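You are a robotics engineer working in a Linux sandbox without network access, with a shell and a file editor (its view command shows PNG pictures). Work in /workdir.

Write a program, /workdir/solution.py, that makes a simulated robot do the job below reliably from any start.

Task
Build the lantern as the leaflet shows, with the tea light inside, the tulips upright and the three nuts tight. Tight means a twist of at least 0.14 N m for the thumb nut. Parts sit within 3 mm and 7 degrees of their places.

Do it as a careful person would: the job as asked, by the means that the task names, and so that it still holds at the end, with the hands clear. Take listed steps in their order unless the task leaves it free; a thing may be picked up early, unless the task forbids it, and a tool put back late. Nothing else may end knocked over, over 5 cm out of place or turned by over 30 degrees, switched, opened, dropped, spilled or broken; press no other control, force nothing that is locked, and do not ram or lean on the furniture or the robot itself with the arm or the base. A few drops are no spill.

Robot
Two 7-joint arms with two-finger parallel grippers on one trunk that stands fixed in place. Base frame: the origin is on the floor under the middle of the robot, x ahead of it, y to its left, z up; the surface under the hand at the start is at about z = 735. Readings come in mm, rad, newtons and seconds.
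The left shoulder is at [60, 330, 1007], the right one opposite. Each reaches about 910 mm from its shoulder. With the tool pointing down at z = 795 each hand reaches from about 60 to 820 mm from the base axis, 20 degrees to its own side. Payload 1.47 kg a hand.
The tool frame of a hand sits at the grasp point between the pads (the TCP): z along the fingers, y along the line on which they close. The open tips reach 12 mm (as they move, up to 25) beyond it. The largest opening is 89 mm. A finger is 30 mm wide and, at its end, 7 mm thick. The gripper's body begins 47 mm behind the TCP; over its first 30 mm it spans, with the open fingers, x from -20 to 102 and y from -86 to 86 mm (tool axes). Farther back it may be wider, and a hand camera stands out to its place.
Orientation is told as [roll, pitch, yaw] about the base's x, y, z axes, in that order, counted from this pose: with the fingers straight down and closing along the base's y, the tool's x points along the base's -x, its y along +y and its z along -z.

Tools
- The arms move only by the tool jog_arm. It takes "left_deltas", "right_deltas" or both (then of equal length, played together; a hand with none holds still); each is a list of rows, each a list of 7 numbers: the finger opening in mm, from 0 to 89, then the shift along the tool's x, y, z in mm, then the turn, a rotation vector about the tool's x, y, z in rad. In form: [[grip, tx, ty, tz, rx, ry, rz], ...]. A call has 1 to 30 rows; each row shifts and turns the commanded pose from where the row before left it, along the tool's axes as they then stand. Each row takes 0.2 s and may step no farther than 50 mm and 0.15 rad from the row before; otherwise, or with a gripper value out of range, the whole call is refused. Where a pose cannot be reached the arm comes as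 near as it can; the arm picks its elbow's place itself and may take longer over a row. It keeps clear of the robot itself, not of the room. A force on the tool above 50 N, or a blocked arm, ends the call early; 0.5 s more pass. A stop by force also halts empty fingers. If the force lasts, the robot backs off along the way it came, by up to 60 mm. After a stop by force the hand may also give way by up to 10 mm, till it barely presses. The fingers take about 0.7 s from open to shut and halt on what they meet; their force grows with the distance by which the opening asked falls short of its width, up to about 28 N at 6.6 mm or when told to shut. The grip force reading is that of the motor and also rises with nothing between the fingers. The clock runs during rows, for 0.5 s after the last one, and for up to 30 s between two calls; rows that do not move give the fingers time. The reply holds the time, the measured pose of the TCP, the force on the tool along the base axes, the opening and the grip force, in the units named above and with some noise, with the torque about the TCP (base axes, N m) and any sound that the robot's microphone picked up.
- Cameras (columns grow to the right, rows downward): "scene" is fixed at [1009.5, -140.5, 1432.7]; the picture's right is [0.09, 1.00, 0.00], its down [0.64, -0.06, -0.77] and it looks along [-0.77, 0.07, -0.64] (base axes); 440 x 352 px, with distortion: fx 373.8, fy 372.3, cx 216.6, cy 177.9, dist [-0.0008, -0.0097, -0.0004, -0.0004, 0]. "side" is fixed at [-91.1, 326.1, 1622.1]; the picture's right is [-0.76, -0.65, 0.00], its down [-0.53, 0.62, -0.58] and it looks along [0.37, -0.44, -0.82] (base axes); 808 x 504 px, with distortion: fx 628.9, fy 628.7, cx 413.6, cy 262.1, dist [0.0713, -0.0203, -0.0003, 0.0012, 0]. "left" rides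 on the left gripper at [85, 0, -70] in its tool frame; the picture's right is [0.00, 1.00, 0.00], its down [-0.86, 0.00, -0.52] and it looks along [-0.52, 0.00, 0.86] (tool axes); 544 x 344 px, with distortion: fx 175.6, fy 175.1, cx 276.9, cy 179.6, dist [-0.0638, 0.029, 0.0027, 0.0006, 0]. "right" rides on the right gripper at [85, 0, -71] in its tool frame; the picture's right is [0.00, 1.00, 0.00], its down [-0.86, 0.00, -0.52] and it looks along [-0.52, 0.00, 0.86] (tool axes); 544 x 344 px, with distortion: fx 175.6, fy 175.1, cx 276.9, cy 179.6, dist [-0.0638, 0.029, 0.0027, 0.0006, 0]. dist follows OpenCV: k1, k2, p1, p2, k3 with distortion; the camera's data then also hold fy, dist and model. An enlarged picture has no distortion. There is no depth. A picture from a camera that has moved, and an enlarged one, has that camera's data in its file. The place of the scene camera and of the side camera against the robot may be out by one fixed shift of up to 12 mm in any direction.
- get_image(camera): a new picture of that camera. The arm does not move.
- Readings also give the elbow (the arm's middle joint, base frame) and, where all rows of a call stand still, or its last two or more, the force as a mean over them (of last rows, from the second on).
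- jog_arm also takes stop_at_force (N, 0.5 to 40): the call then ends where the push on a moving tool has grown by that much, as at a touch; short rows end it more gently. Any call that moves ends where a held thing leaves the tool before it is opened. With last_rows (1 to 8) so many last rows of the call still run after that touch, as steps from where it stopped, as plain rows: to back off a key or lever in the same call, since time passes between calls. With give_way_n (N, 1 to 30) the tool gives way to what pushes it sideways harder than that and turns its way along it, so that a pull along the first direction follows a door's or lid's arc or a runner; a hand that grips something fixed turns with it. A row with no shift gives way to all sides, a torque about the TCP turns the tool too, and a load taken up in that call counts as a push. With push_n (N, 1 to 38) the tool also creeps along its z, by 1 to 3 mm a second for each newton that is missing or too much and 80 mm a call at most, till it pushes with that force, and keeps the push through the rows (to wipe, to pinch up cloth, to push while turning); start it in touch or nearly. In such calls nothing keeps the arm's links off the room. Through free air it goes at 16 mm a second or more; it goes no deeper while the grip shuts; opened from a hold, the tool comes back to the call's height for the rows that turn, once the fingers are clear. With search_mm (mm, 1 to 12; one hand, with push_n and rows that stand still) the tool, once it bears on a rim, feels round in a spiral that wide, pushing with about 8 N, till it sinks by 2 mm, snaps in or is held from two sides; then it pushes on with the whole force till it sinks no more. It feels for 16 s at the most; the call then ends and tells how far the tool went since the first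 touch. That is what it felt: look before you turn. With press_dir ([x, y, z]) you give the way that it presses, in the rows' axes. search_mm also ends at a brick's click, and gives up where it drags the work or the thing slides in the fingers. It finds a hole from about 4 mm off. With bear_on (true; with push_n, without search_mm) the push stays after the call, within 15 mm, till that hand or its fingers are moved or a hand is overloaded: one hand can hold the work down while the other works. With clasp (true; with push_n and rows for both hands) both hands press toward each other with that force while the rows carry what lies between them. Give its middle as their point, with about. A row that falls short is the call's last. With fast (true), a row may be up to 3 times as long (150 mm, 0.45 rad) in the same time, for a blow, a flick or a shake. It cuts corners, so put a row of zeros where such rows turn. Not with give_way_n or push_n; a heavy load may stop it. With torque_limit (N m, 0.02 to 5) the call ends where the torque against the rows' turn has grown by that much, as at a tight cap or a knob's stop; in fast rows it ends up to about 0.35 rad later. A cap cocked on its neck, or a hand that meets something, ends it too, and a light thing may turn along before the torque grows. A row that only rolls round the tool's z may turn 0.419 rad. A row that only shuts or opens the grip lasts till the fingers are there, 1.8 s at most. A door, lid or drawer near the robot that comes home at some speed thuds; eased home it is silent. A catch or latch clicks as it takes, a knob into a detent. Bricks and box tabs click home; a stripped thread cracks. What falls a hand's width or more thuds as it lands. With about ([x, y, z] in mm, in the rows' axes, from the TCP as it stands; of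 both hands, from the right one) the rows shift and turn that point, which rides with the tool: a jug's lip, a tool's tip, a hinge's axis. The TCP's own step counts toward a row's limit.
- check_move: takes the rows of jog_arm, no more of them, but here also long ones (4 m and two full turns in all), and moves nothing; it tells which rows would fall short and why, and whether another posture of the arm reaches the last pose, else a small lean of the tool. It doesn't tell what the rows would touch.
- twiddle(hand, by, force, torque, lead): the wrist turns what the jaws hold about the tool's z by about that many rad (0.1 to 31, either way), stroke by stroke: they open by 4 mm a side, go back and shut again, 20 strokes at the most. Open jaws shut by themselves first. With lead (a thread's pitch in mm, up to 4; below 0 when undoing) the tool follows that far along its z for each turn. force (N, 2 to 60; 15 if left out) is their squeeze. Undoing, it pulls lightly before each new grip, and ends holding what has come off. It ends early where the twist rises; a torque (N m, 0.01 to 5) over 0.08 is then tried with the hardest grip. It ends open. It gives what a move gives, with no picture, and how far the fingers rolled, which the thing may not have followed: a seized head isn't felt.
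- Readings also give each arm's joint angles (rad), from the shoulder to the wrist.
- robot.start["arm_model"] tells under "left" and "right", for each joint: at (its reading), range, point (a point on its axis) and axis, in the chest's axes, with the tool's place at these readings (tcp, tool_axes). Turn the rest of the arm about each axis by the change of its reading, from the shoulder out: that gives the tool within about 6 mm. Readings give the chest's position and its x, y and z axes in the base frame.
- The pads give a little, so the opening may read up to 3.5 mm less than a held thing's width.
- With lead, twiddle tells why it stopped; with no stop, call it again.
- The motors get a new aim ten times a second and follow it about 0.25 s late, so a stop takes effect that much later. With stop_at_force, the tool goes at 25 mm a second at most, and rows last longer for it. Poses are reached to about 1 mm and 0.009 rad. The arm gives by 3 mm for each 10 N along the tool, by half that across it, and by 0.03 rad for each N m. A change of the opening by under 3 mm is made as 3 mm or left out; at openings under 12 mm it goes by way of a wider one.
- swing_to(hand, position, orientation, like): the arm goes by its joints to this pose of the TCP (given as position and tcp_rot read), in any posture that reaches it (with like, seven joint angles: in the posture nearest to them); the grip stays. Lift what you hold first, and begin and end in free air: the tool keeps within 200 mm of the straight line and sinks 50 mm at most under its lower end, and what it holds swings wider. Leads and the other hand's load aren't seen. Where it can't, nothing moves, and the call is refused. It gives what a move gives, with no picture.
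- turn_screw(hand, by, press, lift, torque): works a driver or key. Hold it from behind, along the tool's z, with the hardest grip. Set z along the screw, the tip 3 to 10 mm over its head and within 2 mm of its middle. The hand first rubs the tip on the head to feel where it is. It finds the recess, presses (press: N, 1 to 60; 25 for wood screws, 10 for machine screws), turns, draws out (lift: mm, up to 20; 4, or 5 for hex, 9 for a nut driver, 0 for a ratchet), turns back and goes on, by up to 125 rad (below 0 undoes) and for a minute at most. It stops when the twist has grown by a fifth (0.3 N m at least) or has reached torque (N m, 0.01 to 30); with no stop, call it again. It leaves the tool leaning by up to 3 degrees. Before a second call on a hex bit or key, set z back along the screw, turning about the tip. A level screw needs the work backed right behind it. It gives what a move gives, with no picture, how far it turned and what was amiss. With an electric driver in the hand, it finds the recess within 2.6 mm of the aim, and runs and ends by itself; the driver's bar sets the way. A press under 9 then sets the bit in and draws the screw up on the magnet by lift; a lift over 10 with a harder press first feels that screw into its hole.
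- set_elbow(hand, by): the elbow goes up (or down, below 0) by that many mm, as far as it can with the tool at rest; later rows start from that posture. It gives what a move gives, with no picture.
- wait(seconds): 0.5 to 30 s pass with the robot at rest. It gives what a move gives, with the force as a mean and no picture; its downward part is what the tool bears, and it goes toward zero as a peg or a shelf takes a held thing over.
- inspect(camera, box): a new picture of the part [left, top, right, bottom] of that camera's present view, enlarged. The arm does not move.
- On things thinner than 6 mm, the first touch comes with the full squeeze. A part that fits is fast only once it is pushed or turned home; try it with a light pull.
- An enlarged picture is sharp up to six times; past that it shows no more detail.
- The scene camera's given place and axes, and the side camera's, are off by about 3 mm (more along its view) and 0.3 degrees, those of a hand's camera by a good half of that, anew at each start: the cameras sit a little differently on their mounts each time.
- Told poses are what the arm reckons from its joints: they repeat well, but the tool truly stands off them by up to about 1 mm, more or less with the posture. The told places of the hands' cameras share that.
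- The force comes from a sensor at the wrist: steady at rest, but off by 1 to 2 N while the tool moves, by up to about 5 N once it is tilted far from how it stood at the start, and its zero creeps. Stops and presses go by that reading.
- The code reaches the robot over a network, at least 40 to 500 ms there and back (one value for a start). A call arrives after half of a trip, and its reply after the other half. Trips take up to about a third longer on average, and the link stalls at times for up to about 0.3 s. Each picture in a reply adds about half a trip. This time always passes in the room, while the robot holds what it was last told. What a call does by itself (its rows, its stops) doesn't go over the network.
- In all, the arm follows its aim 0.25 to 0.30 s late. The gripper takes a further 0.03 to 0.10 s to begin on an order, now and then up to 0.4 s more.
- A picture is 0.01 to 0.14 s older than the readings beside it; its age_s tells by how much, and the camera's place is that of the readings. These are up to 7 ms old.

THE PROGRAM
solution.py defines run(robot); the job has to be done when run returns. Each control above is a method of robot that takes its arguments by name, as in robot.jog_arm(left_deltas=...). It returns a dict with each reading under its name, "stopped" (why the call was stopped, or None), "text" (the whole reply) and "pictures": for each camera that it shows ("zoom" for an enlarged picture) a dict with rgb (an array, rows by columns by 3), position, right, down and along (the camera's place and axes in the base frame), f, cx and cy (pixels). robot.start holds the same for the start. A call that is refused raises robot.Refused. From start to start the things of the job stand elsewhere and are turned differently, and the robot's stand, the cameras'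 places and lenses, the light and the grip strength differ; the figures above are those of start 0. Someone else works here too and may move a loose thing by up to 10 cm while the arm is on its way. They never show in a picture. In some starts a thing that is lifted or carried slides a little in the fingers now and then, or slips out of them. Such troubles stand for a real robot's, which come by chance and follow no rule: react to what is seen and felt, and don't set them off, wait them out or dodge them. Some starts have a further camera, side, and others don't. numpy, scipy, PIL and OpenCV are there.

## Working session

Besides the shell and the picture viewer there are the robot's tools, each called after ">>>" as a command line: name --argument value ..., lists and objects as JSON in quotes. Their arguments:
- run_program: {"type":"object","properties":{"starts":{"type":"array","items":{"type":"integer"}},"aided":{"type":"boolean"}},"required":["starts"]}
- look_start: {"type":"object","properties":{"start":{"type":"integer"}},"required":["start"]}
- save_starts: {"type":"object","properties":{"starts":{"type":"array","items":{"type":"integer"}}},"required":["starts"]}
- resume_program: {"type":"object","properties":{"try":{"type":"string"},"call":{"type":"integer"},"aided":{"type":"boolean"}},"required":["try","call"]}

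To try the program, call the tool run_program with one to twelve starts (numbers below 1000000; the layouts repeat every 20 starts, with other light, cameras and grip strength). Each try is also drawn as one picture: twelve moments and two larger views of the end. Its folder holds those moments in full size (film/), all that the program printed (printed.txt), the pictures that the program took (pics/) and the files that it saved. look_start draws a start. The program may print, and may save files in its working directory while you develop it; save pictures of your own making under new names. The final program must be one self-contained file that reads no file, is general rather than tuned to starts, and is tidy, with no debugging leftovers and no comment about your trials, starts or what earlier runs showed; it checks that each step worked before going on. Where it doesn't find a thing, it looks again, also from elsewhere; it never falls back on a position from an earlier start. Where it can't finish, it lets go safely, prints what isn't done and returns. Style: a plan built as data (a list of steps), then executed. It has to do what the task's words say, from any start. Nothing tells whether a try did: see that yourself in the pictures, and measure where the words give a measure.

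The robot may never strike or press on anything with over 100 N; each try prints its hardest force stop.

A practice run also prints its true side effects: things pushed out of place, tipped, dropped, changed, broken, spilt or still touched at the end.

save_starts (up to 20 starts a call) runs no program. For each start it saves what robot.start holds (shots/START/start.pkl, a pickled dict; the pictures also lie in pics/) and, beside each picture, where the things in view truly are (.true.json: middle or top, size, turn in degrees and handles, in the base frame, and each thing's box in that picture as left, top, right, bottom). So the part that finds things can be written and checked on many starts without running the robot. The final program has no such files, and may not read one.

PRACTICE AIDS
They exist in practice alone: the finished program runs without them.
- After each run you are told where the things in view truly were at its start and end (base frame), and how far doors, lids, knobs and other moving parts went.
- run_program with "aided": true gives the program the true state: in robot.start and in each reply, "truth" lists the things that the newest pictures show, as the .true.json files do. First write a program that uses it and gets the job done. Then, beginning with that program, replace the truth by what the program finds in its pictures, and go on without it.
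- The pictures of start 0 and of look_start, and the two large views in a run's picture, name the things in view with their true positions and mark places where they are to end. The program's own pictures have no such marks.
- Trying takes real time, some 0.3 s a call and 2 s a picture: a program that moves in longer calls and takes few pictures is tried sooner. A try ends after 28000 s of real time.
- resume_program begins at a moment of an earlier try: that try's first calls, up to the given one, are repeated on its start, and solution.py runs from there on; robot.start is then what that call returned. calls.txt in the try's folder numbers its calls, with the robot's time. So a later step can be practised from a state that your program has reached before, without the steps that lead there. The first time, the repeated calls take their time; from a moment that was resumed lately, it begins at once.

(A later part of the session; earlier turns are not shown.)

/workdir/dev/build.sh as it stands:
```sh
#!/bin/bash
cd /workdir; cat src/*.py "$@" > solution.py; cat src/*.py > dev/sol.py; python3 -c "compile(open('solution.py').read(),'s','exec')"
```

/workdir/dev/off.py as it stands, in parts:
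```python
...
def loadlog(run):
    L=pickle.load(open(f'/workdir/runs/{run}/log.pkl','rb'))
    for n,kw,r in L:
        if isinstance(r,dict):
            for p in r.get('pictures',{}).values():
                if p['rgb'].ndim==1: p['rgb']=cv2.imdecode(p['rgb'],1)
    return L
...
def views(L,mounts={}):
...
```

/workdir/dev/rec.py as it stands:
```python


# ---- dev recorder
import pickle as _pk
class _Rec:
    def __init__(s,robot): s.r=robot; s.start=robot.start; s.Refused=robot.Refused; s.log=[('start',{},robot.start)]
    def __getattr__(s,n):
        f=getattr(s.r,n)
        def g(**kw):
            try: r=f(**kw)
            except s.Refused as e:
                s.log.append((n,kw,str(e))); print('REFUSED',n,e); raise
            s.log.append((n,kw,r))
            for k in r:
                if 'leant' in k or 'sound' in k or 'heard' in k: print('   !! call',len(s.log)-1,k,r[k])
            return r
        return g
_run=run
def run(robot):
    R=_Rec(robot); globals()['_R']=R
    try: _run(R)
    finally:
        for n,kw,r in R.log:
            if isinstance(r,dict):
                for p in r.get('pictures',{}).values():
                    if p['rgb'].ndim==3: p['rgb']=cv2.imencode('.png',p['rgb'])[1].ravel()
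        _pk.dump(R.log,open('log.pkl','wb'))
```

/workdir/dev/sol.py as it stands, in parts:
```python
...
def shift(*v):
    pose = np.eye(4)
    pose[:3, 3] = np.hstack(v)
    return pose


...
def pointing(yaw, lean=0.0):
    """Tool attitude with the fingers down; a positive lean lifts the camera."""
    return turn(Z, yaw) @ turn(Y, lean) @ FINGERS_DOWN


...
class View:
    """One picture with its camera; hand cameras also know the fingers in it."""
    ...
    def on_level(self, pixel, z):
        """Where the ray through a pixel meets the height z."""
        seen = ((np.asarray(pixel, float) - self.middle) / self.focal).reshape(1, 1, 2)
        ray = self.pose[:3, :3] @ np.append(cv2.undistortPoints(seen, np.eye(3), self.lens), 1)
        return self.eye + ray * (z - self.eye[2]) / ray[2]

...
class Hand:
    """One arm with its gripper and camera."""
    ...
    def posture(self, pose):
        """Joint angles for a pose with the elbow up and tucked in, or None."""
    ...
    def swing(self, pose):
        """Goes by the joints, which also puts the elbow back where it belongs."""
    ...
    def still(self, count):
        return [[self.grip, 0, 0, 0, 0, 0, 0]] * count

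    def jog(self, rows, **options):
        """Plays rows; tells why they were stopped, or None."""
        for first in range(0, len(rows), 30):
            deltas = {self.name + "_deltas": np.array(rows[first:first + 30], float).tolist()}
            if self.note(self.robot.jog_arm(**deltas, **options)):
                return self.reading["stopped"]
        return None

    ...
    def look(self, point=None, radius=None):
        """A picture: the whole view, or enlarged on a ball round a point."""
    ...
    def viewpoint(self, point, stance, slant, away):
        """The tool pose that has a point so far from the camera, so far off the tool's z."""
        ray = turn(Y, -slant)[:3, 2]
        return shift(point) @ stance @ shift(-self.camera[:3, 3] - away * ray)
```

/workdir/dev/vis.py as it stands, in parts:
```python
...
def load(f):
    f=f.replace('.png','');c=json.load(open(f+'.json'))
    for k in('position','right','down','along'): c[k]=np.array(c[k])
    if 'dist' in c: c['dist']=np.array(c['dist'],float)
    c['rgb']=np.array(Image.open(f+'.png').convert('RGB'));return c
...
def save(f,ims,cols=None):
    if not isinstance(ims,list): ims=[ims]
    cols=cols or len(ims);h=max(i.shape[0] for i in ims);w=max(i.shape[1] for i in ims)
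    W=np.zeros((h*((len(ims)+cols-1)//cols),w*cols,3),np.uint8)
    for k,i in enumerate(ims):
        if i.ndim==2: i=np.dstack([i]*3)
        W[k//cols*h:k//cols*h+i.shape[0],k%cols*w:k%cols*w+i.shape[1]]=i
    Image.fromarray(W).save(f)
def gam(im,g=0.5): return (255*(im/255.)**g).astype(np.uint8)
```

View /tmp/m.png

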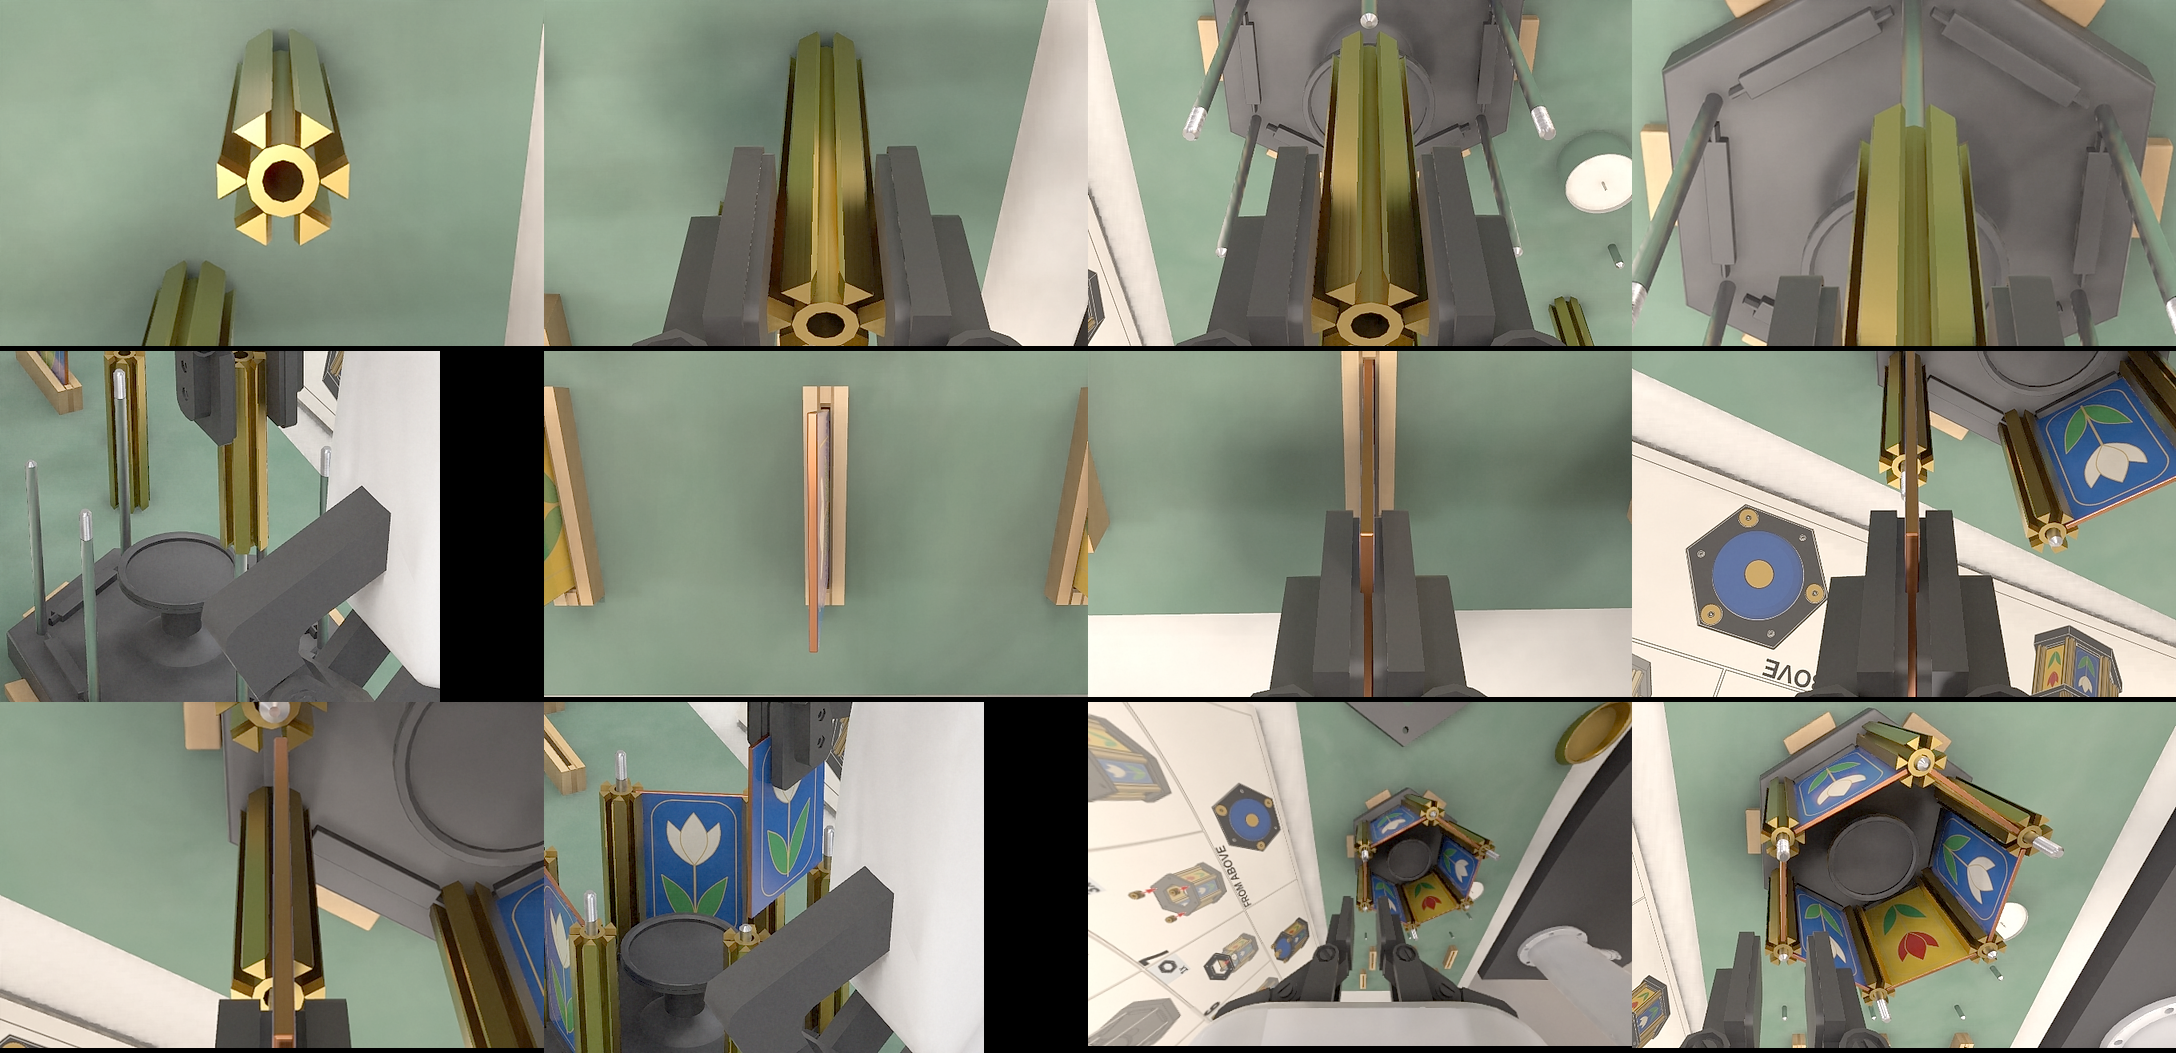

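```bash
cd /workdir; cat > /tmp/a.py <<'E'
from off import *
BG=np.array([70,110,80.])
ims=[]
for s in range(20):
    S=pickle.load(open(f'shots/{s}/start.pkl','rb'));tr=json.load(open(f'shots/{s}/pics/000_scene.true.json'))['things']
    P=sorted([t['centre'] for t in tr if t['name']=='corner post']);B=np.array([P[0][0]+140,P[0][1]-130,747])
    v=View(S['pictures']['scene']);sm=cv2.GaussianBlur(v.rgb,(0,0),.8)
    h,sa,va=cv2.split(cv2.cvtColor(sm/255,cv2.COLOR_RGB2HSV))
    g=((h>85)&(h<185)&(sa>.15)&(va>.12)).astype(np.uint8);g=cv2.morphologyEx(g,cv2.MORPH_OPEN,np.ones((3,3)))
    n,lab,st,c=cv2.connectedComponentsWithStats(g);keep=[i for i in range(1,n) if st[i,4]>st[1:,4].max()*.05]
    m=np.isin(lab,keep);hull=cv2.convexHull(np.argwhere(m)[:,::-1].astype(np.int32))[:,0]
    r=cv2.minAreaRect(np.float32([v.on_level(p,747)[:2] for p in hull]))
    o=[]
    for cam in('left','right'):
        w=View(S['pictures'][cam]);h2,s2,v2=cv2.split(cv2.cvtColor(w.rgb/255,cv2.COLOR_RGB2HSV));g2=(h2>85)&(h2<185)&(s2>.15)&(v2>.12);o+=[np.median(w.rgb[g2],0),int(np.median(h2[g2])),round(float(np.median(s2[g2])),2)]
    print(s,np.array(r[0])-B[:2],np.array(r[1]),round(r[2],1),np.median(v.rgb[m],0),int(np.median(h[m])),round(float(np.median(sa[m])),2),*o)
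E
dev/py /tmp/a.py
```

```text
0 [-23.41  -0.95] [314.76 794.66] 0.0 [64. 80. 66.] 127 0.2 [68. 85. 65.] 110 0.24 [58. 74. 61.] 131 0.22
1 [-32.21 -11.14] [791.55 317.86] 89.9 [66. 86. 72.] 136 0.23 [ 85. 102.  82.] 111 0.2 [76. 96. 78.] 123 0.21
2 [-28.33  15.37] [320.4  804.19] 0.3 [65. 83. 70.] 138 0.21 [57. 70. 58.] 124 0.2 [75. 96. 80.] 134 0.21
3 [-36.06  10.61] [796.31 315.93] 89.8 [68. 89. 73.] 136 0.24 [75. 95. 79.] 134 0.22 [71. 86. 70.] 116 0.2
4 [-32.14  -1.39] [800.19 320.29] 89.8 [ 82. 106.  87.] 131 0.22 [ 84. 107.  88.] 129 0.21 [ 79. 104.  86.] 138 0.24
5 [-16.26  -4.3 ] [787.45 309.57] 89.9 [73. 94. 79.] 137 0.22 [68. 89. 75.] 139 0.24 [73. 90. 73.] 120 0.2
6 [-29.32  -7.15] [794.87 317.12] 89.9 [66. 86. 71.] 136 0.23 [67. 86. 72.] 135 0.23 [62. 81. 67.] 135 0.23
7 [-32.84  -6.17] [791.79 314.62] 90.0 [68. 84. 67.] 114 0.21 [ 78. 100.  82.] 131 0.22 [63. 79. 63.] 122 0.21
8 [-29.86   6.24] [801.97 318.11] 89.9 [61. 76. 61.] 118 0.21 [ 80. 103.  89.] 143 0.22 [71. 90. 73.] 127 0.21
9 [-28.95 -10.78] [794.44 317.03] 90.0 [53. 69. 56.] 132 0.24 [67. 84. 67.] 120 0.21 [ 79. 102.  84.] 133 0.23
10 [-40.57  -6.51] [317.29 802.24] 0.0 [ 82. 105.  88.] 135 0.22 [ 78. 100.  83.] 133 0.22 [ 85. 109.  85.] 120 0.22
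11 [-41.87   4.59] [319.   799.61] 0.3 [ 76. 101.  85.] 143 0.26 [ 85. 107.  86.] 122 0.21 [75. 97. 80.] 134 0.23
12 [-28.83  10.51] [793.87 314.27] 89.9 [68. 87. 72.] 134 0.22 [75. 97. 82.] 138 0.23 [63. 80. 67.] 131 0.21
13 [-40.64   1.29] [320.36 803.46] 0.3 [64. 88. 75.] 146 0.28 [75. 97. 80.] 133 0.23 [67. 87. 72.] 133 0.22
14 [-42.44  -8.63] [793.47 318.56] 89.7 [72. 91. 72.] 120 0.22 [66. 84. 69.] 128 0.22 [ 81. 100.  82.] 123 0.19
15 [-44.     5.41] [318.61 797.72] 0.2 [71. 92. 73.] 125 0.22 [ 73. 100.  86.] 147 0.27 [ 78. 102.  83.] 133 0.23
16 [-34.46  -7.41] [317.68 798.74] 0.2 [71. 88. 71.] 119 0.2 [67. 84. 68.] 123 0.2 [66. 86. 71.] 135 0.23
17 [-41.66 -11.98] [316.58 787.21] 0.0 [ 82. 105.  88.] 137 0.22 [64. 84. 71.] 141 0.24 [78. 96. 78.] 120 0.2
18 [-42.28   5.61] [317.69 794.15] 0.1 [71. 91. 75.] 132 0.22 [68. 90. 77.] 145 0.26 [ 85. 108.  89.] 131 0.21
19 [-32.75  -4.44] [318.68 796.48] 0.0 [71. 92. 75.] 133 0.23 [70. 84. 68.] 113 0.2 [70. 91. 78.] 142 0.23
```

```bash
cd /workdir && cat > dev/t3.py <<'E'
def run(robot):
    L,R=Hand(robot,'left'),Hand(robot,'right')
    T={}
    for t in robot.start['truth']: T.setdefault(t['name'],[]).append(np.array(t['centre']))
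    P=sorted(T['corner post'],key=lambda p:p[0]);C=np.array([P[0][0]+105,P[0][1]-130,747])
    def go(h,p,yaw,lean,sl,d,rad,sw=True):
        V=h.viewpoint(p,pointing(yaw,lean),sl,d)
        if h.posture(V) is None: print('no reach',h.name,p,yaw);return
        try: (h.swing if sw else h.move)(V)
        except Trouble as e: print(h.name,p,yaw,e);return
        h.jog(h.still(2));return h.look(p,rad)
    R.swing(shift(330,C[1]-400,1100)@pointing(270))
    go(L,C+[-10,230,30],180,0,28,380,150)
    go(L,C+[0,230,30],90,0,12,380,190)
    go(L,C+[0,0,0],180,0,10,380,185)
    L.swing(shift(400,C[1]+380,1130)@pointing(90))
    go(R,C+[-10,-270,0],180,0,10,380,190)
    go(R,C+[-10,-20,0],180,0,10,380,190)
    go(R,C+[-10,-330,0],270,0,10,380,160)
    go(R,C+[-50,-60,0],270,0,10,380,160)
E
dev/build.sh dev/t3.py dev/rec.py
```

```text
(no output)
```

>>> run_program --starts '[0,4,17,10]' --aided true

```text
start 0: the program ran to its end; ended at 40 s after 25 calls; force stops 0; side effects: none; picture: runs/011_start0/film.png
truly, at the start (base frame, mm): candle cup middle [221.0, -188.0, 752.0], turned -177.0 degrees; tea light middle [303.0, -31.0, 757.0], turned -139.0 degrees; corner post middle [280.0, 78.0, 789.0], turned -90.0 degrees; corner post middle [300.0, 128.0, 789.0], turned -90.0 degrees; corner post middle [365.0, 78.0, 789.0], turned -90.0 degrees; corner post middle [385.0, 128.0, 789.0], turned -90.0 degrees; corner post middle [450.0, 78.0, 789.0], turned -90.0 degrees; corner post middle [470.0, 128.0, 789.0], turned -90.0 degrees; blue tulip panel middle [286.0, 198.0, 786.0], turned -90.0 degrees; yellow tulip panel middle [306.0, 278.0, 786.0], turned -90.0 degrees; blue tulip panel middle [391.0, 278.0, 786.0], turned -90.0 degrees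; yellow tulip panel middle [371.0, 198.0, 786.0], turned -90.0 degrees; blue tulip panel middle [456.0, 198.0, 786.0], turned -90.0 degrees; yellow tulip panel middle [476.0, 278.0, 786.0], turned -90.0 degrees; top ring middle [459.0, -259.0, 751.0], turned -5.0 degrees; lantern roof middle [450.0, -404.0, 772.0], turned -103.0 degrees
truly, at the end (base frame, mm): candle cup middle [221.0, -188.0, 752.0], turned -177.0 degrees; tea light middle [303.0, -31.0, 757.0], turned -139.0 degrees; corner post middle [280.0, 78.0, 789.0], turned -90.0 degrees; corner post middle [300.0, 128.0, 789.0], turned -90.0 degrees; corner post middle [365.0, 78.0, 789.0], turned -90.0 degrees; corner post middle [385.0, 128.0, 789.0], turned -90.0 degrees; corner post middle [450.0, 78.0, 789.0], turned -90.0 degrees; corner post middle [470.0, 128.0, 789.0], turned -90.0 degrees; blue tulip panel middle [286.0, 198.0, 786.0], turned -90.0 degrees; yellow tulip panel middle [306.0, 278.0, 786.0], turned -90.0 degrees; blue tulip panel middle [391.0, 278.0, 786.0], turned -90.0 degrees; yellow tulip panel middle [371.0, 198.0, 786.0], turned -90.0 degrees; blue tulip panel middle [456.0, 198.0, 786.0], turned -90.0 degrees; yellow tulip panel middle [476.0, 278.0, 786.0], turned -90.0 degrees; top ring middle [459.0, -259.0, 751.0], turned -5.0 degrees; lantern roof middle [450.0, -404.0, 772.0], turned -103.0 degrees

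start 4: the program ran to its end; ended at 36 s after 25 calls; force stops 0; side effects: none; picture: runs/011_start4/film.png
truly, at the start (base frame, mm): candle cup middle [430.0, -102.0, 753.0], turned -90.0 degrees; tea light middle [401.0, 83.0, 757.0], turned -94.0 degrees; corner post middle [430.0, 178.0, 789.0], turned -90.0 degrees; corner post middle [450.0, 228.0, 789.0], turned -90.0 degrees; corner post middle [515.0, 178.0, 789.0], turned -90.0 degrees; corner post middle [535.0, 228.0, 789.0], turned -90.0 degrees; corner post middle [600.0, 178.0, 789.0], turned -90.0 degrees; corner post middle [620.0, 228.0, 789.0], turned -90.0 degrees; blue tulip panel middle [436.0, 298.0, 786.0], turned -90.0 degrees; yellow tulip panel middle [456.0, 378.0, 786.0], turned -90.0 degrees; blue tulip panel middle [541.0, 378.0, 786.0], turned -90.0 degrees; yellow tulip panel middle [521.0, 298.0, 786.0], turned -90.0 degrees; blue tulip panel middle [606.0, 298.0, 786.0], turned -90.0 degrees; yellow tulip panel middle [626.0, 378.0, 786.0], turned -90.0 degrees; top ring middle [604.0, -130.0, 751.0], turned 172.0 degrees; lantern roof middle [600.0, -343.0, 772.0], turned -38.0 degrees
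truly, at the end (base frame, mm): candle cup middle [430.0, -102.0, 753.0], turned -90.0 degrees; tea light middle [401.0, 83.0, 757.0], turned -94.0 degrees; corner post middle [430.0, 178.0, 789.0], turned -90.0 degrees; corner post middle [450.0, 228.0, 789.0], turned -90.0 degrees; corner post middle [515.0, 178.0, 789.0], turned -90.0 degrees; corner post middle [535.0, 228.0, 789.0], turned -90.0 degrees; corner post middle [600.0, 178.0, 789.0], turned -90.0 degrees; corner post middle [620.0, 228.0, 789.0], turned -90.0 degrees; blue tulip panel middle [436.0, 298.0, 786.0], turned -90.0 degrees; yellow tulip panel middle [456.0, 378.0, 786.0], turned -90.0 degrees; blue tulip panel middle [541.0, 378.0, 786.0], turned -90.0 degrees; yellow tulip panel middle [521.0, 298.0, 786.0], turned -90.0 degrees; blue tulip panel middle [606.0, 298.0, 786.0], turned -90.0 degrees; yellow tulip panel middle [626.0, 378.0, 786.0], turned -90.0 degrees; top ring middle [604.0, -130.0, 751.0], turned 172.0 degrees; lantern roof middle [600.0, -343.0, 772.0], turned -38.0 degrees

start 17: the program ran to its end; ended at 36 s after 25 calls; force stops 0; side effects: none; picture: runs/011_start17/film.png
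truly, at the start (base frame, mm): candle cup middle [326.0, 36.0, 753.0], turned -8.0 degrees; tea light middle [381.0, 127.0, 757.0], turned -109.0 degrees; corner post middle [380.0, 228.0, 789.0], turned -90.0 degrees; corner post middle [400.0, 278.0, 789.0], turned -90.0 degrees; corner post middle [465.0, 228.0, 789.0], turned -90.0 degrees; corner post middle [485.0, 278.0, 789.0], turned -90.0 degrees; corner post middle [550.0, 228.0, 789.0], turned -90.0 degrees; corner post middle [570.0, 278.0, 789.0], turned -90.0 degrees; blue tulip panel middle [386.0, 348.0, 786.0], turned -90.0 degrees; yellow tulip panel middle [406.0, 428.0, 786.0], turned -90.0 degrees; blue tulip panel middle [491.0, 428.0, 786.0], turned -90.0 degrees; yellow tulip panel middle [471.0, 348.0, 786.0], turned -90.0 degrees; blue tulip panel middle [556.0, 348.0, 786.0], turned -90.0 degrees; yellow tulip panel middle [576.0, 428.0, 786.0], turned -90.0 degrees; top ring middle [539.0, -179.0, 751.0], turned -44.0 degrees; lantern roof middle [351.0, -317.0, 769.0], turned -77.0 degrees
truly, at the end (base frame, mm): candle cup middle [326.0, 36.0, 753.0], turned -8.0 degrees; tea light middle [381.0, 127.0, 757.0], turned -109.0 degrees; corner post middle [380.0, 228.0, 789.0], turned -90.0 degrees; corner post middle [400.0, 278.0, 789.0], turned -90.0 degrees; corner post middle [465.0, 228.0, 789.0], turned -90.0 degrees; corner post middle [485.0, 278.0, 789.0], turned -90.0 degrees; corner post middle [550.0, 228.0, 789.0], turned -90.0 degrees; corner post middle [570.0, 278.0, 789.0], turned -90.0 degrees; blue tulip panel middle [386.0, 348.0, 786.0], turned -90.0 degrees; yellow tulip panel middle [406.0, 428.0, 786.0], turned -90.0 degrees; blue tulip panel middle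 [491.0, 428.0, 786.0], turned -90.0 degrees; yellow tulip panel middle [471.0, 348.0, 786.0], turned -90.0 degrees; blue tulip panel middle [556.0, 348.0, 786.0], turned -90.0 degrees; yellow tulip panel middle [576.0, 428.0, 786.0], turned -90.0 degrees; top ring middle [539.0, -179.0, 751.0], turned -44.0 degrees; lantern roof middle [351.0, -317.0, 769.0], turned -77.0 degrees

start 10: the program ran to its end; ended at 39 s after 25 calls; force stops 0; side effects: none; picture: runs/011_start10/film.png
truly, at the start (base frame, mm): candle cup middle [401.0, -204.0, 753.0], turned 46.0 degrees; tea light middle [405.0, -21.0, 757.0], turned 49.0 degrees; corner post middle [430.0, 78.0, 789.0], turned -90.0 degrees; corner post middle [450.0, 128.0, 789.0], turned -90.0 degrees; corner post middle [515.0, 78.0, 789.0], turned -90.0 degrees; corner post middle [535.0, 128.0, 789.0], turned -90.0 degrees; corner post middle [600.0, 78.0, 789.0], turned -90.0 degrees; corner post middle [620.0, 128.0, 789.0], turned -90.0 degrees; blue tulip panel middle [436.0, 198.0, 786.0], turned -90.0 degrees; yellow tulip panel middle [456.0, 278.0, 786.0], turned -90.0 degrees; blue tulip panel middle [541.0, 278.0, 786.0], turned -90.0 degrees; yellow tulip panel middle [521.0, 198.0, 786.0], turned -90.0 degrees; blue tulip panel middle [606.0, 198.0, 786.0], turned -90.0 degrees; yellow tulip panel middle [626.0, 278.0, 786.0], turned -90.0 degrees; top ring middle [600.0, -240.0, 751.0], turned 161.0 degrees; lantern roof middle [455.0, -477.0, 767.0], turned 33.0 degrees
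truly, at the end (base frame, mm): candle cup middle [401.0, -204.0, 753.0], turned 46.0 degrees; tea light middle [405.0, -21.0, 757.0], turned 49.0 degrees; corner post middle [430.0, 78.0, 789.0], turned -90.0 degrees; corner post middle [450.0, 128.0, 789.0], turned -90.0 degrees; corner post middle [515.0, 78.0, 789.0], turned -90.0 degrees; corner post middle [535.0, 128.0, 789.0], turned -90.0 degrees; corner post middle [600.0, 78.0, 789.0], turned -90.0 degrees; corner post middle [620.0, 128.0, 789.0], turned -90.0 degrees; blue tulip panel middle [436.0, 198.0, 786.0], turned -90.0 degrees; yellow tulip panel middle [456.0, 278.0, 786.0], turned -90.0 degrees; blue tulip panel middle [541.0, 278.0, 786.0], turned -90.0 degrees; yellow tulip panel middle [521.0, 198.0, 786.0], turned -90.0 degrees; blue tulip panel middle [606.0, 198.0, 786.0], turned -90.0 degrees; yellow tulip panel middle [626.0, 278.0, 786.0], turned -90.0 degrees; top ring middle [600.0, -240.0, 751.0], turned 161.0 degrees; lantern roof middle [455.0, -477.0, 767.0], turned 33.0 degrees
```

```bash
cd /workdir && cat > /tmp/a.py <<'E'
from off import *
BOARD_GREEN=np.array([72,92,76.])
def colours(rgb):
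    def hsv(p): return cv2.split(cv2.cvtColor(np.float32(p/255),cv2.COLOR_RGB2HSV))
    smooth=cv2.GaussianBlur(rgb,(0,0),.8)
    h,s,v=hsv(smooth);green=(h>85)&(h<185)&(s>.12)&(v>.1)
    h,s,v=hsv(smooth*BOARD_GREEN/np.median(smooth[green],0))
    return dict(green=(h>95)&(h<175)&(s>.11)&(v>.1),brass=(h>15)&(h<75)&(s>.5)&(v>.12),blue=(h>195)&(h<250)&(s>.4)&(v>.12),white=(s<.2)&(v>.6),dark=((h<85)|(h>185)|(s<.08))&(s<.35)&(v<.33))
COL=dict(green=(0,90,0),brass=(255,180,0),blue=(0,0,255),white=(255,255,255),dark=(0,0,0))
ims=[]
for s in(0,4,17):
    V=views(loadlog(f'011_start{s}'));vs=[V[k] for k in sorted(V)][2:]
    vs=[vs[i] for i in (0,1,3,4)]
    ims+=[gam(v.rgb,.8) for v in vs]
    if s==17: continue
    for v in vs:
        im=np.zeros(v.rgb.shape,np.uint8)+np.uint8([200,0,200])
        for k,m in colours(v.rgb).items(): im[m]=COL[k]
        ims.append(im)
save('/tmp/m.png',[cv2.resize(i,None,fx=.85,fy=.85,interpolation=cv2.INTER_AREA) for i in ims],4)
E
dev/py /tmp/a.py
```

```text
(no output)
```

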